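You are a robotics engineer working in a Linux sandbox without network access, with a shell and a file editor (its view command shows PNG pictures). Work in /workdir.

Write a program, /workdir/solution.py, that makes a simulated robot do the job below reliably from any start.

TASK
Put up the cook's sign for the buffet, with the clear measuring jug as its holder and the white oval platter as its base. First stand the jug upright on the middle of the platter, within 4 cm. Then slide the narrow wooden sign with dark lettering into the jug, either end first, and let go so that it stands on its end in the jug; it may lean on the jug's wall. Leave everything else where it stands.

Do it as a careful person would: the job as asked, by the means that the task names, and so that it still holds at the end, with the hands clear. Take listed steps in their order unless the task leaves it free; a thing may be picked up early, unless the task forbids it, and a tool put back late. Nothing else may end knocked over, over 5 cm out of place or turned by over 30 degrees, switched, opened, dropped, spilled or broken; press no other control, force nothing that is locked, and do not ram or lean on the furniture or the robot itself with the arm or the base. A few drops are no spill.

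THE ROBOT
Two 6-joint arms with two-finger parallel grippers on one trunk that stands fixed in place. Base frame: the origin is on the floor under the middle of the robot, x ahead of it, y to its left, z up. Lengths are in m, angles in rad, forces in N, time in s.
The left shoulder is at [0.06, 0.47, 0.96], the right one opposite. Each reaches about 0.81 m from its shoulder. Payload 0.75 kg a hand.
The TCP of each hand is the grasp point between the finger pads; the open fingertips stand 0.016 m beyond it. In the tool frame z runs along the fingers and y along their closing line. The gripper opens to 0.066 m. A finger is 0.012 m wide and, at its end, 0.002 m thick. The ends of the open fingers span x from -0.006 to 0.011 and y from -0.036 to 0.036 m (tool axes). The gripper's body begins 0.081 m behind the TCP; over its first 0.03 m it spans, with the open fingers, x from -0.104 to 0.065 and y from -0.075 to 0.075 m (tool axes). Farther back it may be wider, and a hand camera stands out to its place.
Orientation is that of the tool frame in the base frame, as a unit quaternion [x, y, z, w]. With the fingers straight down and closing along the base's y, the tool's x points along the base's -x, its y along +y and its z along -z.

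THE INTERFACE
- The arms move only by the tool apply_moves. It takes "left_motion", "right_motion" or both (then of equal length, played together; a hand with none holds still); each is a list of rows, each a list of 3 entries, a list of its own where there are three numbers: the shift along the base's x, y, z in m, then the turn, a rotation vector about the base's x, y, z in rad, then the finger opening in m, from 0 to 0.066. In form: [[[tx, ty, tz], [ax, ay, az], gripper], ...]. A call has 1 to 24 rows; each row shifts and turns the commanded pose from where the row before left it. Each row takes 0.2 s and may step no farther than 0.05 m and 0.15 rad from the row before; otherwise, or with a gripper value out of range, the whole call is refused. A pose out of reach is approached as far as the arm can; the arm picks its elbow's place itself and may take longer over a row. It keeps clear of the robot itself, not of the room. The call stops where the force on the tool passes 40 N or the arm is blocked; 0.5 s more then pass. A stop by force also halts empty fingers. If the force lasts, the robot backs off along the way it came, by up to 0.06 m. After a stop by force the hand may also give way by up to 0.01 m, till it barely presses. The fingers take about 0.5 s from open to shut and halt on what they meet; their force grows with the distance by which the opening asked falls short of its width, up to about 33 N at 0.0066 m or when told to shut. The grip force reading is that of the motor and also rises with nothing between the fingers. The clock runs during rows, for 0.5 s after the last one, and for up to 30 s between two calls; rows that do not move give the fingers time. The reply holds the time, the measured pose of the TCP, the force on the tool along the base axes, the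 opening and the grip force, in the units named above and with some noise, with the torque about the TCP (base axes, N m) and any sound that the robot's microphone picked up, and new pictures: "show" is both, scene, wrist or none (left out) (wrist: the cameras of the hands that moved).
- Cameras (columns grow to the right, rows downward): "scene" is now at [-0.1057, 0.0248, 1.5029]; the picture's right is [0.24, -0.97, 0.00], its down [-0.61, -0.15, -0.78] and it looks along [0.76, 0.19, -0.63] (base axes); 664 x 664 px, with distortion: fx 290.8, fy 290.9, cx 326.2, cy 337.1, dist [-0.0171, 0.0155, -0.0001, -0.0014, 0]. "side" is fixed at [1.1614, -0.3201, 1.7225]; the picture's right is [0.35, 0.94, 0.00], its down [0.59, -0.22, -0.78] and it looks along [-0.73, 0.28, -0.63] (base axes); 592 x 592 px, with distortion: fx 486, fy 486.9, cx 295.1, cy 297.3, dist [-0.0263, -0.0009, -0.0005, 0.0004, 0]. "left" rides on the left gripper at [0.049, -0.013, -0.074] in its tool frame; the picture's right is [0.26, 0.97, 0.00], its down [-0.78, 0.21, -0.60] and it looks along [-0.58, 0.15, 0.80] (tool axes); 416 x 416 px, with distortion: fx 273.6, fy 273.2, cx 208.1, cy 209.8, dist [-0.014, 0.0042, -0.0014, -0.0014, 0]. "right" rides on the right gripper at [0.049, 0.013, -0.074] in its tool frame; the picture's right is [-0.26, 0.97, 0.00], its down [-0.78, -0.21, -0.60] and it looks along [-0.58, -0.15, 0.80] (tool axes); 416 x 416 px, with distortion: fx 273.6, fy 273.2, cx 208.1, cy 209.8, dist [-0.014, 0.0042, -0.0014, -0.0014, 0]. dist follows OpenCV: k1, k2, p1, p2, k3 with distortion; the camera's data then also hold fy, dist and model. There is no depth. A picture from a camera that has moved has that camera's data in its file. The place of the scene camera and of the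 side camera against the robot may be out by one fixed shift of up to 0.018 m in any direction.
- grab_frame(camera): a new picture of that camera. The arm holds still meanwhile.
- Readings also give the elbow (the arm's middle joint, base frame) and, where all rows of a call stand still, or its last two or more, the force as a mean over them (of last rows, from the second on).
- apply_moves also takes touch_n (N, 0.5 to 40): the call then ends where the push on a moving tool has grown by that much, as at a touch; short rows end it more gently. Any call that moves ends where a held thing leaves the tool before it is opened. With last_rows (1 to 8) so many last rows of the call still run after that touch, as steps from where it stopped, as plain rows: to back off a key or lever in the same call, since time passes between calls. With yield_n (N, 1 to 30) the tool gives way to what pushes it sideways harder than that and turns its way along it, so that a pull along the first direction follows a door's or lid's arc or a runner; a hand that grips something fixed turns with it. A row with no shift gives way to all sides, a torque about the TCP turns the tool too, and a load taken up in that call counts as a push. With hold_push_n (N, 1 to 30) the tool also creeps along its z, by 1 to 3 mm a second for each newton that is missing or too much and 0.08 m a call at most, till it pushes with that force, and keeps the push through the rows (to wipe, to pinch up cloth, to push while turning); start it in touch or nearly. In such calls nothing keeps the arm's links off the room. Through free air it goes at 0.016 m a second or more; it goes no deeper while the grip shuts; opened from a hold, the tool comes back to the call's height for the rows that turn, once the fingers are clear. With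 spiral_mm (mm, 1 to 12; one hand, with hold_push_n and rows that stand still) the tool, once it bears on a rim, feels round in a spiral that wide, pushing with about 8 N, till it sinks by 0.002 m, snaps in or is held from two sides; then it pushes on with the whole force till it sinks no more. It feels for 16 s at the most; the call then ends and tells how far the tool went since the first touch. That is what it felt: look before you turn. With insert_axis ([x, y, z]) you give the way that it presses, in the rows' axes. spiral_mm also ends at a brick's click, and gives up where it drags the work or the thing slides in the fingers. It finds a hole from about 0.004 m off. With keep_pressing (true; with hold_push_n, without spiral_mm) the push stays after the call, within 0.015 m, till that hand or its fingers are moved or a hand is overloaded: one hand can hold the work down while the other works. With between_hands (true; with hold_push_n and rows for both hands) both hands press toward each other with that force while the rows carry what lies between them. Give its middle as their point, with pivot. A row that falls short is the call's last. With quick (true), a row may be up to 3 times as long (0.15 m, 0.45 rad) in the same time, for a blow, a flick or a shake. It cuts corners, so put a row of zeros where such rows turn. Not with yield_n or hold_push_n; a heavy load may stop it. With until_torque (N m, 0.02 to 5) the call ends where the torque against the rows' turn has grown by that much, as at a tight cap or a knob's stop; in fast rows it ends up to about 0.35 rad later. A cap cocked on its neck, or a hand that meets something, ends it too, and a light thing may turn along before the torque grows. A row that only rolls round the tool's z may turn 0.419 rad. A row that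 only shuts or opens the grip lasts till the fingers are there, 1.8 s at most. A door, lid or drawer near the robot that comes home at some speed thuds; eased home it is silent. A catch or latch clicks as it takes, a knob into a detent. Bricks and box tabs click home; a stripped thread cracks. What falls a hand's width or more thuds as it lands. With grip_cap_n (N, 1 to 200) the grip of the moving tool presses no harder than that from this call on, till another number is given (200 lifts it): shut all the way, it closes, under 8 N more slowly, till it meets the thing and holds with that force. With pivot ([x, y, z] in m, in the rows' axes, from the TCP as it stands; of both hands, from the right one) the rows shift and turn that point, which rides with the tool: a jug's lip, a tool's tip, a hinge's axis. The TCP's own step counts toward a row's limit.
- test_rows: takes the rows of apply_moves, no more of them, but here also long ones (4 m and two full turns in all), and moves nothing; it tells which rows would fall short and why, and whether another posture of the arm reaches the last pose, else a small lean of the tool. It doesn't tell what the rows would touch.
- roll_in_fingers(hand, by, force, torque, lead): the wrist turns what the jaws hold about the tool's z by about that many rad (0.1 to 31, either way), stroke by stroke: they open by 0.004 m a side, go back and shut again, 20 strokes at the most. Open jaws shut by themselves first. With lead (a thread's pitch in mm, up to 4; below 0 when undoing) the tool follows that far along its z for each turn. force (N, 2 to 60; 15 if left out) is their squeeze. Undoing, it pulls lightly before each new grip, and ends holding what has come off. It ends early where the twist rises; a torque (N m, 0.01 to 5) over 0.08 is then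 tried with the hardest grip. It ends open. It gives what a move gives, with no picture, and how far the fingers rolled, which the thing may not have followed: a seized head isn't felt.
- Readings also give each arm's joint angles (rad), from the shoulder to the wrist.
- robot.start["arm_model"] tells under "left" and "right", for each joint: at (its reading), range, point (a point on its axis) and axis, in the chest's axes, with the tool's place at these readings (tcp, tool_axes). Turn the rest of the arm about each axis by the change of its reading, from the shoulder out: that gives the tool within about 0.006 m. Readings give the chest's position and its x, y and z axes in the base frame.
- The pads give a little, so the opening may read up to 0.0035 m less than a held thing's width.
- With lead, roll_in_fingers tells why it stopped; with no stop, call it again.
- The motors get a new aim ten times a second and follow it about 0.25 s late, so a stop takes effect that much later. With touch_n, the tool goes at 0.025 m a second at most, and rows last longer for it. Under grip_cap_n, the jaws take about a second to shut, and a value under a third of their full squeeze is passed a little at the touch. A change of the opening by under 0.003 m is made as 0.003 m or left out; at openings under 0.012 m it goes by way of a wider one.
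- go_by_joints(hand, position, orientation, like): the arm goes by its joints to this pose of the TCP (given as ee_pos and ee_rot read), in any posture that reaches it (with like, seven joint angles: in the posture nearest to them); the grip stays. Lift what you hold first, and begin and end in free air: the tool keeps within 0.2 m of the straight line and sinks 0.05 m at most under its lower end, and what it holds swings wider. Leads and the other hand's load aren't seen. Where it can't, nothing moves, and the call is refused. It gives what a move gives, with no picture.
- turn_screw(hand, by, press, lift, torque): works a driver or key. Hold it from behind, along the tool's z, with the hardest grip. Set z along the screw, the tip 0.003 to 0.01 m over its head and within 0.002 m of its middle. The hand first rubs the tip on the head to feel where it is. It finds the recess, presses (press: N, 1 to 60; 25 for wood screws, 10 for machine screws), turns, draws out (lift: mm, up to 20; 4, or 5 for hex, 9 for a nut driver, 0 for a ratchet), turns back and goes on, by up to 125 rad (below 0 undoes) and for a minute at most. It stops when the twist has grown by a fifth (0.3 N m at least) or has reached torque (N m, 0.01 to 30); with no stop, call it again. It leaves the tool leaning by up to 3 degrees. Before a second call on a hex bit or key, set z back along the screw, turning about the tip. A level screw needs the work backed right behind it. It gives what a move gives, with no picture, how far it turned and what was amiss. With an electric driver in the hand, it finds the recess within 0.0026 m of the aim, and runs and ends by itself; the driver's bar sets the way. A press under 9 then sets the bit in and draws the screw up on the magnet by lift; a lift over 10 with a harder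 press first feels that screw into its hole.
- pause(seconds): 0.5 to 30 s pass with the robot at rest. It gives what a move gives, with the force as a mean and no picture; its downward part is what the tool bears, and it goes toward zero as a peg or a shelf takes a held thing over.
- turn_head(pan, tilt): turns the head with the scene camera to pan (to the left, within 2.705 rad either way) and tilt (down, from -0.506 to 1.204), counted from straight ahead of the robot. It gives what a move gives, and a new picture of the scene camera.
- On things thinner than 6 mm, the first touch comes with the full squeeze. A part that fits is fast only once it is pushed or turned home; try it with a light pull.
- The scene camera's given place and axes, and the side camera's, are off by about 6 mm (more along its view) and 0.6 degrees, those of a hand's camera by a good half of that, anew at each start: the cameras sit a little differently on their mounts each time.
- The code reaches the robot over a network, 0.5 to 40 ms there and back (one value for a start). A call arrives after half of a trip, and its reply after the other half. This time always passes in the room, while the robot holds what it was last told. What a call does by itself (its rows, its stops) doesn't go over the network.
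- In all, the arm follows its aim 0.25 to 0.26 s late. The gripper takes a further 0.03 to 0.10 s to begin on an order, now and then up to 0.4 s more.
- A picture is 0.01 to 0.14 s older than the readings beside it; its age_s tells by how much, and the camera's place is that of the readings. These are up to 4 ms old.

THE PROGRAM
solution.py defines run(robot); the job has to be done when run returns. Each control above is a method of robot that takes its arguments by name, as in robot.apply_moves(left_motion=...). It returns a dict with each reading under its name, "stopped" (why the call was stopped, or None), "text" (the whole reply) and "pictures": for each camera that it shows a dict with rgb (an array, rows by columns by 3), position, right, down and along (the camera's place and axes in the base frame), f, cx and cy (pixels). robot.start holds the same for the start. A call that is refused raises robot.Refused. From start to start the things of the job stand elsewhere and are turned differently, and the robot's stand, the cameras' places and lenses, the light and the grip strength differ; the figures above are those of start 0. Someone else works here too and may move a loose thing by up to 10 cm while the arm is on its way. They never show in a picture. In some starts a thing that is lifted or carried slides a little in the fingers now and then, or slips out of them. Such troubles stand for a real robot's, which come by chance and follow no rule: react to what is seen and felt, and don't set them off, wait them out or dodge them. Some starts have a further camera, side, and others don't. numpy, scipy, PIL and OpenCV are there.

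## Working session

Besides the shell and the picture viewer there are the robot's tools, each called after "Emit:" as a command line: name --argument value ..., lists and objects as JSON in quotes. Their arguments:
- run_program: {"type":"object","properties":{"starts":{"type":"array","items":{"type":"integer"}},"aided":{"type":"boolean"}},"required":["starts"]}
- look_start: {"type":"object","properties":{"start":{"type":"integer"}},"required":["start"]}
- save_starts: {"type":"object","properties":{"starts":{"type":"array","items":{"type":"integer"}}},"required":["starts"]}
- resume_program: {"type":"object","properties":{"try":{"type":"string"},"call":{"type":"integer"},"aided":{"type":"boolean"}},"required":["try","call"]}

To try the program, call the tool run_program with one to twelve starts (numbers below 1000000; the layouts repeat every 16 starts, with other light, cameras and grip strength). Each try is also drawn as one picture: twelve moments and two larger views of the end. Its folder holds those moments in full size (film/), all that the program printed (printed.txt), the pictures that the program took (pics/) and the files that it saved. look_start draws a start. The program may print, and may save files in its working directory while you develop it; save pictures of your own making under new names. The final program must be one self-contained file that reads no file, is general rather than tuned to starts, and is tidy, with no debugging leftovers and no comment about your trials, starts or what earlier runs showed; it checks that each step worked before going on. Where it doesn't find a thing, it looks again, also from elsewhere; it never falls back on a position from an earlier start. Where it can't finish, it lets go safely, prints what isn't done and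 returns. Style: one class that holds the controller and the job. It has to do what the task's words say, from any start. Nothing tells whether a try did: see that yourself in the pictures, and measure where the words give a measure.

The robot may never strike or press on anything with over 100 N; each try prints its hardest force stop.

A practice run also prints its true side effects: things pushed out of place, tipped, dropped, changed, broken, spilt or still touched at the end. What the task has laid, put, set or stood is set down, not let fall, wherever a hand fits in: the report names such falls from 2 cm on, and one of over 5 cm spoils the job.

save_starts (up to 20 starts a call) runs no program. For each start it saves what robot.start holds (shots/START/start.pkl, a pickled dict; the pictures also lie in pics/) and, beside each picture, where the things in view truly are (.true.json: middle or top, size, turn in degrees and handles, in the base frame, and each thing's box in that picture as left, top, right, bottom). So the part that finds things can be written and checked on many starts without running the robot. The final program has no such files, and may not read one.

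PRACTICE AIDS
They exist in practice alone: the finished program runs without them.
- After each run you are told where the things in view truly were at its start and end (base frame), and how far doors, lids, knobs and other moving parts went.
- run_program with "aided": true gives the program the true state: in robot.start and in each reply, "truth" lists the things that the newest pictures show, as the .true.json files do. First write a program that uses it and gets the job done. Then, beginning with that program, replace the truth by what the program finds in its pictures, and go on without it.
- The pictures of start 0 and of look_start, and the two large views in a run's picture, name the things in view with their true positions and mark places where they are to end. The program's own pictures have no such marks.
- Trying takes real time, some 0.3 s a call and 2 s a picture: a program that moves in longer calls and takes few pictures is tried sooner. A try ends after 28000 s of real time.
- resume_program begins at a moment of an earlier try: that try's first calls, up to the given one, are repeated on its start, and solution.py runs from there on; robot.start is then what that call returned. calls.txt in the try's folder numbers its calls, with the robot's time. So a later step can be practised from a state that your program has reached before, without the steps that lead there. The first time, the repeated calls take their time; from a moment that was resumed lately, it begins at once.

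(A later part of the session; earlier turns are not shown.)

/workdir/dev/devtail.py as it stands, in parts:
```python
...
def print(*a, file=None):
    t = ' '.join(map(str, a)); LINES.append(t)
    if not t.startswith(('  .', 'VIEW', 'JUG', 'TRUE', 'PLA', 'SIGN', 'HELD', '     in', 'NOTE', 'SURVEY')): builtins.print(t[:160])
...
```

Emit:
run_program --starts '[60000,60001,60002,60003,60004,60005,60006,60007]'

```text
start 60000: the program ran to its end; ended at 172 s after 115 calls; force stops 0; side effects: none; picture: runs/066_start60000/film.png
truly, at the start (base frame, m): measuring jug middle [0.527, -0.018, 0.982], turned -97.0 degrees; serving platter middle [0.62, 0.32, 0.924], turned -90.0 degrees; wooden sign middle [0.429, 0.228, 0.932], turned 113.0 degrees; dial middle [0.67, -0.41, 0.958], turned to 0.0 degrees (shut 0.0, open 355.0); kitchen timer middle [0.67, -0.41, 0.927], turned -105.0 degrees
truly, at the end (base frame, m): measuring jug middle [0.621, 0.309, 0.989], turned -52.0 degrees; serving platter middle [0.62, 0.32, 0.924], turned -90.0 degrees; wooden sign middle [0.612, 0.321, 1.005], turned -53.0 degrees; dial middle [0.67, -0.41, 0.958], turned to 0.0 degrees (shut 0.0, open 355.0); kitchen timer middle [0.67, -0.41, 0.927], turned -105.0 degrees
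truly, parts that move: dial turns from 0 (shut) to 355 (open) degrees: 0 at the start, 0 to 0 on the way, 0 at the end; pan unit drawer slides from 0 (shut) to 495 (open) mm: 0 at the start, 0 to 0 on the way, 0 at the end; tongs lock ring slides from 0 (shut) to 13 (open) mm: -0 at the start, -0 to -0 on the way, -0 at the end; top linen unit drawer slides from 0 (shut) to 495 (open) mm: 0 at the start, 0 to 0 on the way, 0 at the end; ketchup bottle flip lid turns from 0 (shut) to 150 (open) degrees: -0 at the start, -0 to -0 on the way, -0 at the end; second linen unit drawer slides from 0 (shut) to 495 (open) mm: 0 at the start, 0 to 0 on the way, 0 at the end; heat dial turns from 0 (shut) to 220 (open) degrees: 40 at the start, 40 to 40 on the way, 40 at the end
Done.

start 60001: the program ran to its end; ended at 146 s after 100 calls; force stops 0; side effects: none; picture: runs/066_start60001/film.png
truly, at the start (base frame, m): measuring jug middle [0.429, 0.027, 0.982], turned -16.0 degrees; serving platter middle [0.62, 0.32, 0.924], turned -90.0 degrees; wooden sign middle [0.389, 0.325, 0.932], turned 110.0 degrees; dial middle [0.67, -0.41, 0.958], turned to 0.0 degrees (shut 0.0, open 355.0); kitchen timer middle [0.67, -0.41, 0.927], turned -105.0 degrees
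truly, at the end (base frame, m): measuring jug middle [0.624, 0.32, 0.989], turned 28.0 degrees; serving platter middle [0.621, 0.32, 0.924], turned -90.0 degrees; wooden sign middle [0.611, 0.313, 1.005], turned 28.0 degrees; dial middle [0.67, -0.41, 0.958], turned to 0.0 degrees (shut 0.0, open 355.0); kitchen timer middle [0.67, -0.41, 0.927], turned -105.0 degrees
truly, parts that move: dial turns from 0 (shut) to 355 (open) degrees: 0 at the start, 0 to 0 on the way, 0 at the end; top linen unit drawer slides from 0 (shut) to 495 (open) mm: 0 at the start, 0 to 0 on the way, 0 at the end; tongs lock ring slides from 0 (shut) to 13 (open) mm: -0 at the start, -0 to -0 on the way, -0 at the end; pan unit drawer slides from 0 (shut) to 495 (open) mm: 0 at the start, 0 to 0 on the way, 0 at the end; heat dial turns from 0 (shut) to 220 (open) degrees: 40 at the start, 40 to 40 on the way, 40 at the end
Trouble: the jug has slid in the fingers
Done.

start 60002: the program ran to its end; ended at 191 s after 128 calls; force stops 0; side effects: none; picture: runs/066_start60002/film.png
truly, at the start (base frame, m): measuring jug middle [0.535, -0.098, 0.982], turned -111.0 degrees; serving platter middle [0.52, 0.22, 0.924], turned -90.0 degrees; wooden sign middle [0.294, 0.249, 0.932], turned -118.0 degrees; dial middle [0.57, -0.51, 0.958], turned to 0.0 degrees (shut 0.0, open 355.0); kitchen timer middle [0.57, -0.51, 0.927], turned -105.0 degrees; sauce bowl middle [0.59, -0.3, 0.933], turned -90.0 degrees; sauce spoon middle [0.61, -0.4, 0.919], turned 3.0 degrees; green tomato slice middle [0.6, 0.659, 0.92], turned 98.0 degrees; pan unit drawer middle [0.506, 0.37, 0.786], slid to 0.0 (shut 0.0, open 0.495)
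truly, at the end (base frame, m): measuring jug middle [0.524, 0.207, 0.989], turned -62.0 degrees; serving platter middle [0.52, 0.22, 0.924], turned -90.0 degrees; wooden sign middle [0.515, 0.22, 1.005], turned 113.0 degrees; dial middle [0.57, -0.51, 0.958], turned to 0.0 degrees (shut 0.0, open 355.0); kitchen timer middle [0.57, -0.51, 0.927], turned -105.0 degrees; sauce bowl middle [0.59, -0.3, 0.933], turned -90.0 degrees; sauce spoon middle [0.61, -0.4, 0.919], turned 3.0 degrees; green tomato slice middle [0.6, 0.659, 0.92], turned 98.0 degrees; pan unit drawer middle [0.506, 0.37, 0.786], slid to 0.0 (shut 0.0, open 0.495)
truly, parts that move: dial turns from 0 (shut) to 355 (open) degrees: 0 at the start, 0 to 0 on the way, 0 at the end; pan unit drawer slides from 0 (shut) to 495 (open) mm: 0 at the start, 0 to 0 on the way, 0 at the end; ketchup bottle flip lid turns from 0 (shut) to 150 (open) degrees: -0 at the start, -0 to -0 on the way, -0 at the end; top linen unit drawer slides from 0 (shut) to 495 (open) mm: 0 at the start, 0 to 0 on the way, 0 at the end; tongs lock ring slides from 0 (shut) to 13 (open) mm: -0 at the start, -0 to -0 on the way, -0 at the end; heat dial turns from 0 (shut) to 220 (open) degrees: 40 at the start, 40 to 40 on the way, 40 at the end; second linen unit drawer slides from 0 (shut) to 495 (open) mm: 0 at the start, 0 to 0 on the way, 0 at the end
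Trouble: the jug is no longer where it was
Done.

start 60003: the program ran to its end; ended at 237 s after 160 calls; force stops 0; side effects: none; picture: runs/066_start60003/film.png
truly, at the start (base frame, m): measuring jug middle [0.47, -0.159, 0.982], turned -131.0 degrees; serving platter middle [0.68, 0.285, 0.924], turned -86.0 degrees; wooden sign middle [0.448, 0.137, 0.932], turned 93.0 degrees
truly, at the end (base frame, m): measuring jug middle [0.663, 0.276, 0.989], turned -66.0 degrees; serving platter middle [0.68, 0.285, 0.924], turned -86.0 degrees; wooden sign middle [0.659, 0.29, 1.005], turned -59.0 degrees
truly, parts that move: dial turns from 0 (shut) to 355 (open) degrees: 0 at the start, 0 to 0 on the way, 0 at the end; top linen unit drawer slides from 0 (shut) to 495 (open) mm: 0 at the start, 0 to 0 on the way, 0 at the end; tongs lock ring slides from 0 (shut) to 13 (open) mm: -0 at the start, -0 to -0 on the way, -0 at the end; second linen unit drawer slides from 0 (shut) to 495 (open) mm: 0 at the start, 0 to 0 on the way, 0 at the end; pan unit drawer slides from 0 (shut) to 495 (open) mm: 0 at the start, 0 to 0 on the way, 0 at the end; heat dial turns from 0 (shut) to 220 (open) degrees: 40 at the start, 40 to 40 on the way, 40 at the end
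Trouble: the jug is no longer where it was
Done.

start 60004: the program ran to its end; ended at 167 s after 116 calls; force stops 0; side effects: none; picture: runs/066_start60004/film.png
truly, at the start (base frame, m): measuring jug middle [0.55, -0.008, 0.982], turned 66.0 degrees; serving platter middle [0.551, 0.352, 0.924], turned 100.0 degrees; wooden sign middle [0.359, 0.186, 0.932], turned 89.0 degrees; dial middle [0.62, -0.46, 0.958], turned to 0.0 degrees (shut 0.0, open 355.0); kitchen timer middle [0.62, -0.46, 0.927], turned -105.0 degrees
truly, at the end (base frame, m): measuring jug middle [0.558, 0.353, 0.989], turned 107.0 degrees; serving platter middle [0.551, 0.352, 0.924], turned 99.0 degrees; wooden sign middle [0.56, 0.337, 1.005], turned 120.0 degrees; dial middle [0.62, -0.46, 0.958], turned to 0.0 degrees (shut 0.0, open 355.0); kitchen timer middle [0.62, -0.46, 0.927], turned -105.0 degrees
truly, parts that move: dial turns from 0 (shut) to 355 (open) degrees: 0 at the start, 0 to 0 on the way, 0 at the end; ketchup bottle flip lid turns from 0 (shut) to 150 (open) degrees: -0 at the start, -0 to -0 on the way, -0 at the end; top linen unit drawer slides from 0 (shut) to 495 (open) mm: 0 at the start, 0 to 0 on the way, 0 at the end; tongs lock ring slides from 0 (shut) to 13 (open) mm: -0 at the start, -0 to -0 on the way, -0 at the end; heat dial turns from 0 (shut) to 220 (open) degrees: 40 at the start, 40 to 40 on the way, 40 at the end; second linen unit drawer slides from 0 (shut) to 495 (open) mm: 0 at the start, 0 to 0 on the way, 0 at the end; pan unit drawer slides from 0 (shut) to 495 (open) mm: 0 at the start, 0 to 0 on the way, 0 at the end
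Done.

start 60005: the program ran to its end; ended at 270 s after 184 calls; force stops 0; side effects: none; picture: runs/066_start60005/film.png
truly, at the start (base frame, m): measuring jug middle [0.406, -0.117, 0.982], turned -117.0 degrees; serving platter middle [0.578, 0.336, 0.924], turned 97.0 degrees; wooden sign middle [0.358, 0.196, 0.932], turned -62.0 degrees; dial middle [0.62, -0.46, 0.958], turned to 0.0 degrees (shut 0.0, open 355.0); kitchen timer middle [0.62, -0.46, 0.927], turned -105.0 degrees
truly, at the end (base frame, m): measuring jug middle [0.589, 0.325, 0.989], turned -71.0 degrees; serving platter middle [0.578, 0.336, 0.924], turned 97.0 degrees; wooden sign middle [0.585, 0.339, 1.005], turned 112.0 degrees; dial middle [0.62, -0.46, 0.958], turned to 0.0 degrees (shut 0.0, open 355.0); kitchen timer middle [0.62, -0.46, 0.927], turned -105.0 degrees
truly, parts that move: dial turns from 0 (shut) to 355 (open) degrees: 0 at the start, 0 to 0 on the way, 0 at the end; top linen unit drawer slides from 0 (shut) to 495 (open) mm: 0 at the start, 0 to 0 on the way, 0 at the end; tongs lock ring slides from 0 (shut) to 13 (open) mm: -0 at the start, -0 to -0 on the way, -0 at the end; second linen unit drawer slides from 0 (shut) to 495 (open) mm: 0 at the start, 0 to 0 on the way, 0 at the end; pan unit drawer slides from 0 (shut) to 495 (open) mm: 0 at the start, 0 to 0 on the way, 0 at the end; heat dial turns from 0 (shut) to 220 (open) degrees: 40 at the start, 40 to 40 on the way, 40 at the end
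Trouble: the jug has slid in the fingers
Trouble: the jug has slid in the fingers
Trouble: the sign slipped out of the left hand
Done.

start 60006: the program ran to its end; ended at 179 s after 123 calls; force stops 0; side effects: none; picture: runs/066_start60006/film.png
truly, at the start (base frame, m): measuring jug middle [0.452, -0.03, 0.982], turned 45.0 degrees; serving platter middle [0.579, 0.335, 0.924], turned 94.0 degrees; wooden sign middle [0.377, 0.349, 0.932], turned -117.0 degrees; dial middle [0.67, -0.36, 0.958], turned to 0.0 degrees (shut 0.0, open 355.0); kitchen timer middle [0.67, -0.36, 0.927], turned -105.0 degrees
truly, at the end (base frame, m): measuring jug middle [0.586, 0.337, 0.989], turned 103.0 degrees; serving platter middle [0.579, 0.335, 0.924], turned 93.0 degrees; wooden sign middle [0.588, 0.325, 1.005], turned 107.0 degrees; dial middle [0.67, -0.36, 0.958], turned to 0.0 degrees (shut 0.0, open 355.0)
truly, parts that move: dial turns from 0 (shut) to 355 (open) degrees: 0 at the start, 0 to 0 on the way, 0 at the end; top linen unit drawer slides from 0 (shut) to 495 (open) mm: 0 at the start, 0 to 0 on the way, 0 at the end; tongs lock ring slides from 0 (shut) to 13 (open) mm: -0 at the start, -0 to -0 on the way, -0 at the end; second linen unit drawer slides from 0 (shut) to 495 (open) mm: 0 at the start, 0 to 0 on the way, 0 at the end; pan unit drawer slides from 0 (shut) to 495 (open) mm: 0 at the start, 0 to 0 on the way, 0 at the end; heat dial turns from 0 (shut) to 220 (open) degrees: 40 at the start, 40 to 40 on the way, 40 at the end
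Done.

start 60007: the program ran to its end; ended at 178 s after 127 calls; force stops 0; side effects: none; picture: runs/066_start60007/film.png
truly, at the start (base frame, m): measuring jug middle [0.574, 0.002, 0.982], turned 42.0 degrees; serving platter middle [0.604, 0.323, 0.924], turned 81.0 degrees; wooden sign middle [0.381, 0.374, 0.932], turned 81.0 degrees; dial middle [0.67, -0.41, 0.958], turned to 0.0 degrees (shut 0.0, open 355.0); kitchen timer middle [0.67, -0.41, 0.927], turned -105.0 degrees
truly, at the end (base frame, m): measuring jug middle [0.619, 0.33, 0.989], turned 41.0 degrees; serving platter middle [0.604, 0.323, 0.924], turned 81.0 degrees; wooden sign middle [0.609, 0.319, 1.005], turned 38.0 degrees; dial middle [0.67, -0.41, 0.958], turned to 0.0 degrees (shut 0.0, open 355.0); kitchen timer middle [0.67, -0.41, 0.927], turned -105.0 degrees
truly, parts that move: dial turns from 0 (shut) to 355 (open) degrees: 0 at the start, 0 to 0 on the way, 0 at the end; ketchup bottle flip lid turns from 0 (shut) to 150 (open) degrees: -0 at the start, -0 to -0 on the way, -0 at the end; top linen unit drawer slides from 0 (shut) to 495 (open) mm: 0 at the start, 0 to 0 on the way, 0 at the end; tongs lock ring slides from 0 (shut) to 13 (open) mm: -0 at the start, -0 to -0 on the way, -0 at the end; pan unit drawer slides from 0 (shut) to 495 (open) mm: 0 at the start, 0 to 0 on the way, 0 at the end; heat dial turns from 0 (shut) to 220 (open) degrees: 40 at the start, 40 to 40 on the way, 40 at the end; second linen unit drawer slides from 0 (shut) to 495 (open) mm: 0 at the start, 0 to 0 on the way, 0 at the end
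Trouble: the jug has slid in the fingers
Done.
```

```bash
cd /workdir && md5sum solution.py dev/old/v12/final.py && wc -l solution.py && ls runs | tail -12
```

```text
8f6cc58986dde95d319acfc8f72fa897  solution.py
8f6cc58986dde95d319acfc8f72fa897  dev/old/v12/final.py
1428 solution.py
065_start216
065_start219
065_start221
065_start223
066_start60000
066_start60001
066_start60002
066_start60003
066_start60004
066_start60005
066_start60006
066_start60007
```

Emit:
run_program --starts '[60008,60009,60010,60011,60012,60013,60014,60015]' --aided false

```text
start 60008: the program ran to its end; ended at 190 s after 131 calls; force stops 0; side effects: none; picture: runs/067_start60008/film.png
truly, at the start (base frame, m): measuring jug middle [0.44, -0.118, 0.982], turned 127.0 degrees; serving platter middle [0.596, 0.267, 0.924], turned 92.0 degrees; wooden sign middle [0.388, 0.214, 0.932], turned -56.0 degrees; dial middle [0.67, -0.46, 0.958], turned to 0.0 degrees (shut 0.0, open 355.0); kitchen timer middle [0.67, -0.46, 0.927], turned -105.0 degrees
truly, at the end (base frame, m): measuring jug middle [0.59, 0.266, 0.989], turned -160.0 degrees; serving platter middle [0.596, 0.267, 0.924], turned 92.0 degrees; wooden sign middle [0.604, 0.272, 1.005], turned 15.0 degrees; dial middle [0.67, -0.46, 0.958], turned to 0.0 degrees (shut 0.0, open 355.0); kitchen timer middle [0.67, -0.46, 0.927], turned -105.0 degrees
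truly, parts that move: dial turns from 0 (shut) to 355 (open) degrees: 0 at the start, 0 to 0 on the way, 0 at the end; top linen unit drawer slides from 0 (shut) to 495 (open) mm: 0 at the start, 0 to 0 on the way, 0 at the end; second linen unit drawer slides from 0 (shut) to 495 (open) mm: 0 at the start, 0 to 0 on the way, 0 at the end; tongs lock ring slides from 0 (shut) to 13 (open) mm: -0 at the start, -0 to -0 on the way, -0 at the end; pan unit drawer slides from 0 (shut) to 495 (open) mm: 0 at the start, 0 to 0 on the way, 0 at the end; heat dial turns from 0 (shut) to 220 (open) degrees: 40 at the start, 40 to 40 on the way, 40 at the end
Done.

start 60009: the program ran to its end; ended at 149 s after 102 calls; force stops 0; side effects: none; picture: runs/067_start60009/film.png
truly, at the start (base frame, m): measuring jug middle [0.423, -0.077, 0.982], turned 123.0 degrees; serving platter middle [0.546, 0.401, 0.924], turned 95.0 degrees; wooden sign middle [0.36, 0.297, 0.932], turned 101.0 degrees; dial middle [0.62, -0.36, 0.958], turned to 0.0 degrees (shut 0.0, open 355.0); kitchen timer middle [0.62, -0.36, 0.927], turned -105.0 degrees
truly, at the end (base frame, m): measuring jug middle [0.543, 0.409, 0.989], turned 157.0 degrees; serving platter middle [0.546, 0.401, 0.924], turned 95.0 degrees; wooden sign middle [0.56, 0.404, 1.005], turned 143.0 degrees; dial middle [0.62, -0.36, 0.958], turned to 0.0 degrees (shut 0.0, open 355.0); kitchen timer middle [0.62, -0.36, 0.927], turned -105.0 degrees
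truly, parts that move: dial turns from 0 (shut) to 355 (open) degrees: 0 at the start, 0 to 0 on the way, 0 at the end; ketchup bottle flip lid turns from 0 (shut) to 150 (open) degrees: -0 at the start, -0 to -0 on the way, -0 at the end; top linen unit drawer slides from 0 (shut) to 495 (open) mm: 0 at the start, 0 to 0 on the way, 0 at the end; tongs lock ring slides from 0 (shut) to 13 (open) mm: -0 at the start, -0 to -0 on the way, -0 at the end; second linen unit drawer slides from 0 (shut) to 495 (open) mm: 0 at the start, 0 to 0 on the way, 0 at the end; pan unit drawer slides from 0 (shut) to 495 (open) mm: 0 at the start, 0 to 0 on the way, 0 at the end; heat dial turns from 0 (shut) to 220 (open) degrees: 40 at the start, 40 to 40 on the way, 40 at the end
Trouble: the jug is no longer where it was
Done.

start 60010: the program ran to its end; ended at 250 s after 167 calls; force stops 0; side effects: none; picture: runs/067_start60010/film.png
truly, at the start (base frame, m): measuring jug middle [0.422, -0.227, 0.982], turned -121.0 degrees; serving platter middle [0.639, 0.208, 0.924], turned -91.0 degrees; wooden sign middle [0.475, 0.119, 0.932], turned 84.0 degrees; dial middle [0.67, -0.51, 0.958], turned to 0.0 degrees (shut 0.0, open 355.0); kitchen timer middle [0.67, -0.51, 0.927], turned -105.0 degrees
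truly, at the end (base frame, m): measuring jug middle [0.637, 0.196, 0.989], turned -70.0 degrees; serving platter middle [0.639, 0.208, 0.924], turned -91.0 degrees; wooden sign middle [0.637, 0.206, 1.005], turned -30.0 degrees; dial middle [0.67, -0.51, 0.958], turned to 0.0 degrees (shut 0.0, open 355.0); kitchen timer middle [0.67, -0.51, 0.927], turned -105.0 degrees
truly, parts that move: dial turns from 0 (shut) to 355 (open) degrees: 0 at the start, 0 to 0 on the way, 0 at the end; top linen unit drawer slides from 0 (shut) to 495 (open) mm: 0 at the start, 0 to 0 on the way, 0 at the end; pan unit drawer slides from 0 (shut) to 495 (open) mm: 0 at the start, 0 to 0 on the way, 0 at the end; tongs lock ring slides from 0 (shut) to 13 (open) mm: -0 at the start, -0 to -0 on the way, -0 at the end; heat dial turns from 0 (shut) to 220 (open) degrees: 40 at the start, 40 to 40 on the way, 40 at the end
Trouble: the jug has slid in the fingers
Done.

start 60011: the program ran to its end; ended at 194 s after 123 calls; force stops 0; side effects: none; picture: runs/067_start60011/film.png
truly, at the start (base frame, m): measuring jug middle [0.488, -0.233, 0.982], turned -117.0 degrees; serving platter middle [0.513, 0.105, 0.924], turned -80.0 degrees; wooden sign middle [0.268, 0.156, 0.932], turned -84.0 degrees; dial middle [0.57, -0.61, 0.958], turned to 0.0 degrees (shut 0.0, open 355.0); sauce bowl middle [0.59, -0.4, 0.933], turned -90.0 degrees; kitchen timer middle [0.57, -0.61, 0.927], turned -105.0 degrees; green tomato slice middle [0.6, 0.559, 0.92], turned 98.0 degrees; green tomato slice middle [0.593, 0.644, 0.92], turned 145.0 degrees; sauce spoon middle [0.61, -0.5, 0.919], turned 3.0 degrees; top linen unit drawer middle [0.505, -0.334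, 0.78], slid to 0.0 (shut 0.0, open 0.495)
truly, at the end (base frame, m): measuring jug middle [0.519, 0.091, 0.989], turned -83.0 degrees; serving platter middle [0.513, 0.105, 0.924], turned -80.0 degrees; wooden sign middle [0.519, 0.108, 1.005], turned 106.0 degrees; dial middle [0.57, -0.61, 0.958], turned to 0.0 degrees (shut 0.0, open 355.0); sauce bowl middle [0.59, -0.4, 0.933], turned -90.0 degrees; kitchen timer middle [0.57, -0.61, 0.927], turned -105.0 degrees; green tomato slice middle [0.6, 0.559, 0.92], turned 98.0 degrees; green tomato slice middle [0.593, 0.644, 0.92], turned 145.0 degrees; sauce spoon middle [0.61, -0.5, 0.919], turned 3.0 degrees
truly, parts that move: dial turns from 0 (shut) to 355 (open) degrees: 0 at the start, 0 to 0 on the way, 0 at the end; top linen unit drawer slides from 0 (shut) to 495 (open) mm: 0 at the start, 0 to 0 on the way, 0 at the end; ketchup bottle flip lid turns from 0 (shut) to 150 (open) degrees: -0 at the start, -0 to -0 on the way, -0 at the end; tongs lock ring slides from 0 (shut) to 13 (open) mm: -0 at the start, -0 to -0 on the way, -0 at the end; heat dial turns from 0 (shut) to 220 (open) degrees: 40 at the start, 40 to 40 on the way, 40 at the end; pan unit drawer slides from 0 (shut) to 495 (open) mm: 0 at the start, 0 to 0 on the way, 0 at the end
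Trouble: the jug is no longer where it was
Done.

start 60012: the program ran to its end; ended at 162 s after 110 calls; force stops 0; side effects: none; picture: runs/067_start60012/film.png
truly, at the start (base frame, m): measuring jug middle [0.471, -0.111, 0.982], turned -140.0 degrees; serving platter middle [0.64, 0.385, 0.924], turned -90.0 degrees; wooden sign middle [0.437, 0.362, 0.932], turned 70.0 degrees; dial middle [0.67, -0.41, 0.958], turned to 0.0 degrees (shut 0.0, open 355.0); kitchen timer middle [0.67, -0.41, 0.927], turned -105.0 degrees
truly, at the end (base frame, m): measuring jug middle [0.64, 0.365, 0.989], turned -88.0 degrees; serving platter middle [0.64, 0.385, 0.924], turned -90.0 degrees; wooden sign middle [0.635, 0.379, 1.005], turned 75.0 degrees; dial middle [0.67, -0.41, 0.958], turned to 0.0 degrees (shut 0.0, open 355.0); kitchen timer middle [0.67, -0.41, 0.927], turned -105.0 degrees
truly, parts that move: dial turns from 0 (shut) to 355 (open) degrees: 0 at the start, 0 to 0 on the way, 0 at the end; top linen unit drawer slides from 0 (shut) to 495 (open) mm: 0 at the start, 0 to 0 on the way, 0 at the end; tongs lock ring slides from 0 (shut) to 13 (open) mm: -0 at the start, -0 to -0 on the way, -0 at the end; ketchup bottle flip lid turns from 0 (shut) to 150 (open) degrees: -0 at the start, -0 to -0 on the way, -0 at the end; second linen unit drawer slides from 0 (shut) to 495 (open) mm: 0 at the start, 0 to 0 on the way, 0 at the end; pan unit drawer slides from 0 (shut) to 495 (open) mm: 0 at the start, 0 to 0 on the way, 0 at the end; heat dial turns from 0 (shut) to 220 (open) degrees: 40 at the start, 40 to 40 on the way, 40 at the end
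Done.

start 60013: the program ran to its end; ended at 191 s after 127 calls; force stops 0; side effects: none; picture: runs/067_start60013/film.png
truly, at the start (base frame, m): measuring jug middle [0.366, -0.126, 0.982], turned 100.0 degrees; serving platter middle [0.498, 0.233, 0.924], turned -88.0 degrees; wooden sign middle [0.306, 0.143, 0.932], turned -103.0 degrees; dial middle [0.57, -0.51, 0.958], turned to 0.0 degrees (shut 0.0, open 355.0); kitchen timer middle [0.57, -0.51, 0.927], turned -105.0 degrees; sauce bowl middle [0.59, -0.3, 0.933], turned -90.0 degrees; sauce spoon middle [0.61, -0.4, 0.919], turned 3.0 degrees; green tomato slice middle [0.6, 0.659, 0.92], turned 98.0 degrees; pan unit drawer middle [0.506, 0.37, 0.786], slid to 0.0 (shut 0.0, open 0.495)
truly, at the end (base frame, m): measuring jug middle [0.496, 0.229, 0.989], turned 118.0 degrees; serving platter middle [0.498, 0.233, 0.924], turned -88.0 degrees; wooden sign middle [0.498, 0.214, 1.005], turned -43.0 degrees; dial middle [0.57, -0.51, 0.958], turned to 0.0 degrees (shut 0.0, open 355.0); kitchen timer middle [0.57, -0.51, 0.927], turned -105.0 degrees; sauce bowl middle [0.59, -0.3, 0.933], turned -90.0 degrees; green tomato slice middle [0.6, 0.659, 0.92], turned 98.0 degrees; sauce spoon middle [0.61, -0.4, 0.919], turned 3.0 degrees; pan unit drawer middle [0.506, 0.37, 0.786], slid to 0.0 (shut 0.0, open 0.495)
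truly, parts that move: dial turns from 0 (shut) to 355 (open) degrees: 0 at the start, 0 to 0 on the way, 0 at the end; pan unit drawer slides from 0 (shut) to 495 (open) mm: 0 at the start, 0 to 0 on the way, 0 at the end; top linen unit drawer slides from 0 (shut) to 495 (open) mm: 0 at the start, 0 to 0 on the way, 0 at the end; ketchup bottle flip lid turns from 0 (shut) to 150 (open) degrees: -0 at the start, -0 to -0 on the way, -0 at the end; tongs lock ring slides from 0 (shut) to 13 (open) mm: -0 at the start, -0 to -0 on the way, -0 at the end; second linen unit drawer slides from 0 (shut) to 495 (open) mm: 0 at the start, 0 to 0 on the way, 0 at the end; heat dial turns from 0 (shut) to 220 (open) degrees: 40 at the start, 40 to 40 on the way, 40 at the end
Trouble: the jug is no longer where it was
Done.

start 60014: the program ran to its end; ended at 181 s after 120 calls; force stops 0; side effects: none; picture: runs/067_start60014/film.png
truly, at the start (base frame, m): measuring jug middle [0.458, -0.131, 0.982], turned -175.0 degrees; serving platter middle [0.57, 0.17, 0.924], turned -90.0 degrees; wooden sign middle [0.373, 0.195, 0.932], turned -104.0 degrees; dial middle [0.62, -0.56, 0.958], turned to 0.0 degrees (shut 0.0, open 355.0); kitchen timer middle [0.62, -0.56, 0.927], turned -105.0 degrees; sauce bowl middle [0.64, -0.35, 0.933], turned -90.0 degrees; green tomato slice middle [0.65, 0.609, 0.92], turned 98.0 degrees
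truly, at the end (base frame, m): measuring jug middle [0.57, 0.17, 0.989], turned -161.0 degrees; serving platter middle [0.57, 0.17, 0.924], turned -90.0 degrees; wooden sign middle [0.588, 0.174, 1.005], turned 30.0 degrees; dial middle [0.62, -0.56, 0.958], turned to 0.0 degrees (shut 0.0, open 355.0); kitchen timer middle [0.62, -0.56, 0.927], turned -105.0 degrees; sauce bowl middle [0.64, -0.35, 0.933], turned -90.0 degrees; green tomato slice middle [0.65, 0.609, 0.92], turned 98.0 degrees
truly, parts that move: dial turns from 0 (shut) to 355 (open) degrees: 0 at the start, 0 to 0 on the way, 0 at the end; top linen unit drawer slides from 0 (shut) to 495 (open) mm: 0 at the start, 0 to 0 on the way, 0 at the end; ketchup bottle flip lid turns from 0 (shut) to 150 (open) degrees: -0 at the start, -0 to -0 on the way, -0 at the end; tongs lock ring slides from 0 (shut) to 13 (open) mm: -0 at the start, -0 to -0 on the way, -0 at the end; second linen unit drawer slides from 0 (shut) to 495 (open) mm: 0 at the start, 0 to 0 on the way, 0 at the end; pan unit drawer slides from 0 (shut) to 495 (open) mm: 0 at the start, 0 to 0 on the way, 0 at the end; heat dial turns from 0 (shut) to 220 (open) degrees: 40 at the start, 40 to 40 on the way, 40 at the end
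Done.

start 60015: the program ran to its end; ended at 171 s after 113 calls; force stops 0; side effects: none; picture: runs/067_start60015/film.png
truly, at the start (base frame, m): measuring jug middle [0.382, -0.151, 0.982], turned 107.0 degrees; serving platter middle [0.555, 0.303, 0.924], turned -92.0 degrees; wooden sign middle [0.312, 0.176, 0.932], turned -70.0 degrees; dial middle [0.57, -0.51, 0.958], turned to 0.0 degrees (shut 0.0, open 355.0); kitchen timer middle [0.57, -0.51, 0.927], turned -105.0 degrees; sauce bowl middle [0.59, -0.3, 0.933], turned -90.0 degrees; sauce spoon middle [0.61, -0.4, 0.919], turned 3.0 degrees; green tomato slice middle [0.6, 0.659, 0.92], turned 98.0 degrees; pan unit drawer middle [0.506, 0.37, 0.786], slid to 0.0 (shut 0.0, open 0.495)
truly, at the end (base frame, m): measuring jug middle [0.551, 0.304, 0.989], turned 144.0 degrees; serving platter middle [0.555, 0.303, 0.924], turned -92.0 degrees; wooden sign middle [0.563, 0.294, 1.005], turned -32.0 degrees; dial middle [0.57, -0.51, 0.958], turned to 0.0 degrees (shut 0.0, open 355.0); kitchen timer middle [0.57, -0.51, 0.927], turned -105.0 degrees; sauce bowl middle [0.59, -0.3, 0.933], turned -90.0 degrees; sauce spoon middle [0.61, -0.4, 0.919], turned 3.0 degrees; green tomato slice middle [0.6, 0.659, 0.92], turned 98.0 degrees; pan unit drawer middle [0.506, 0.37, 0.786], slid to 0.0 (shut 0.0, open 0.495)
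truly, parts that move: dial turns from 0 (shut) to 355 (open) degrees: 0 at the start, 0 to 0 on the way, 0 at the end; pan unit drawer slides from 0 (shut) to 495 (open) mm: 0 at the start, 0 to 0 on the way, 0 at the end; ketchup bottle flip lid turns from 0 (shut) to 150 (open) degrees: -0 at the start, -0 to -0 on the way, -0 at the end; top linen unit drawer slides from 0 (shut) to 495 (open) mm: 0 at the start, 0 to 0 on the way, 0 at the end; tongs lock ring slides from 0 (shut) to 13 (open) mm: -0 at the start, -0 to -0 on the way, -0 at the end; second linen unit drawer slides from 0 (shut) to 495 (open) mm: 0 at the start, 0 to 0 on the way, 0 at the end; heat dial turns from 0 (shut) to 220 (open) degrees: 40 at the start, 40 to 40 on the way, 40 at the end
Done.
```

```bash
cd /workdir && cat dev/ends.py; python3 dev/ends.py 067 && md5sum solution.py; grep -c . runs/067_start600*/printed.txt; head -50 runs/067_start600*/printed.txt
```

```text
import sys,glob,os,json,cv2,numpy as np
sys.path.insert(0,'/workdir')
tiles=[]
for d in sorted(sum((glob.glob(f'/workdir/runs/{r}_*') for r in sys.argv[1:]),[])):
    im=cv2.imread(sorted(glob.glob(d+'/film/*.png'))[-1]); first=cv2.imread(sorted(glob.glob(d+'/film/*.png'))[0])
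    # centre on the largest smooth white patch of the first frame (the platter)
    g=first.astype(np.float32); m=g.min(axis=2); rough=cv2.morphologyEx(m,cv2.MORPH_GRADIENT,np.ones((3,3)))
    w=((m>0.8*np.percentile(m,97))&(rough<14)).astype(np.float32); w[:im.shape[0]//4]=0
    s=cv2.blur(w,(im.shape[1]//10,im.shape[0]//30)); y,x=np.unravel_index(s.argmax(),s.shape); h=im.shape[1]//9
    t=cv2.resize(cv2.getRectSubPix(im,(2*h,2*h),(float(x),float(y-h//4))),(300,300),interpolation=cv2.INTER_CUBIC)
    cv2.putText(t,d.split('start')[-1],(5,22),0,0.7,(0,255,255),2); tiles.append(t)
while len(tiles)%4: tiles.append(np.zeros_like(tiles[0]))
cv2.imwrite('/workdir/dev/ends.png',np.vstack([np.hstack(tiles[i:i+4]) for i in range(0,len(tiles),4)]))
8f6cc58986dde95d319acfc8f72fa897  solution.py
runs/067_start60008/printed.txt:1
runs/067_start60009/printed.txt:2
runs/067_start60010/printed.txt:2
runs/067_start60011/printed.txt:2
runs/067_start60012/printed.txt:1
runs/067_start60013/printed.txt:2
runs/067_start60014/printed.txt:1
runs/067_start60015/printed.txt:1
==> runs/067_start60008/printed.txt <==
Done.

==> runs/067_start60009/printed.txt <==
Trouble: the jug is no longer where it was
Done.

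==> runs/067_start60010/printed.txt <==
Trouble: the jug has slid in the fingers
Done.

==> runs/067_start60011/printed.txt <==
Trouble: the jug is no longer where it was
Done.

==> runs/067_start60012/printed.txt <==
Done.

==> runs/067_start60013/printed.txt <==
Trouble: the jug is no longer where it was
Done.

==> runs/067_start60014/printed.txt <==
Done.

==> runs/067_start60015/printed.txt <==
Done.
```

View /workdir/dev/ends.png

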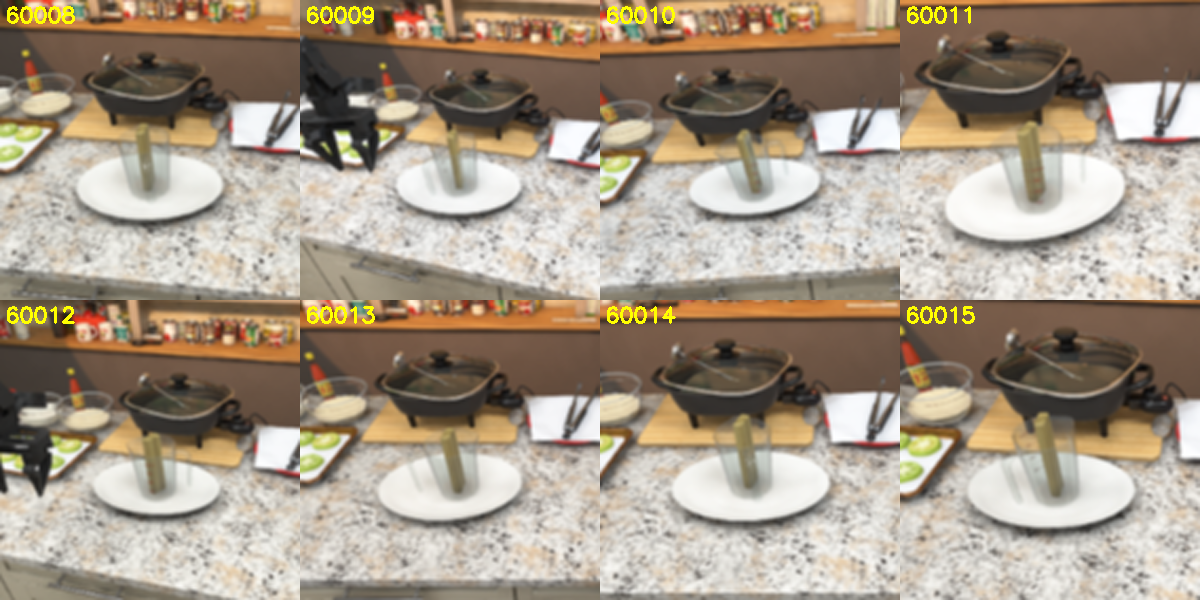

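```bash
cd /workdir && python3 -m py_compile solution.py && grep -nE "open\(|pickle|imwrite|imread|np\.load|np\.save|truth|\bstart ?[0-9]+|trial|debug|TODO" solution.py; grep -nE "^(class|def|import|from) " solution.py; grep -n "print(" solution.py
python3 - <<'E'
import math
for s,j,p in [(60008,(.59,.266),(.596,.267)),(60009,(.543,.409),(.546,.401)),(60010,(.637,.196),(.639,.208)),(60011,(.519,.091),(.513,.105)),(60012,(.64,.365),(.64,.385)),(60013,(.496,.229),(.498,.233)),(60014,(.57,.17),(.57,.17)),(60015,(.551,.304),(.555,.303))]:
    print(s, round(1000*math.dist(j,p)),'mm')
E
grep -H Trouble runs/066_*/printed.txt runs/067_*/printed.txt; md5sum solution.py
```

```text
7:from itertools import product
8:from types import SimpleNamespace as Thing
10:import cv2
11:import numpy as np
12:from scipy import ndimage
13:from scipy.optimize import least_squares
14:from scipy.spatial.transform import Rotation
43:def turn(vector):
47:def turn_vector(matrix):
51:def heading(angle):
56:def azimuth(vector):
60:def apart(a, b):
65:def leaning(direction, tilt):
71:def grid(x0, x1, y0, y1, step, z=COUNTER):
77:def grid_around(centre, half, step):
81:def blur(image, sigma, weight=None):
87:def morph(image, operation, size):
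91:def lookup(image, columns, rows, outside=0.0):
96:def peaks(score, points, count, spacing):
106:def cheapest(plans):
111:class SignJob:
1427:def run(robot):
141:        print("Not done: " + "; ".join(self.to_do) if self.to_do else "Done.")
168:            print("Trouble:", trouble)
60008 6 mm
60009 9 mm
60010 12 mm
60011 15 mm
60012 20 mm
60013 4 mm
60014 0 mm
60015 4 mm
runs/066_start60001/printed.txt:Trouble: the jug has slid in the fingers
runs/066_start60002/printed.txt:Trouble: the jug is no longer where it was
runs/066_start60003/printed.txt:Trouble: the jug is no longer where it was
runs/066_start60005/printed.txt:Trouble: the jug has slid in the fingers
runs/066_start60005/printed.txt:Trouble: the jug has slid in the fingers
runs/066_start60005/printed.txt:Trouble: the sign slipped out of the left hand
runs/066_start60007/printed.txt:Trouble: the jug has slid in the fingers
runs/067_start60009/printed.txt:Trouble: the jug is no longer where it was
runs/067_start60010/printed.txt:Trouble: the jug has slid in the fingers
runs/067_start60011/printed.txt:Trouble: the jug is no longer where it was
runs/067_start60013/printed.txt:Trouble: the jug is no longer where it was
8f6cc58986dde95d319acfc8f72fa897  solution.py
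```

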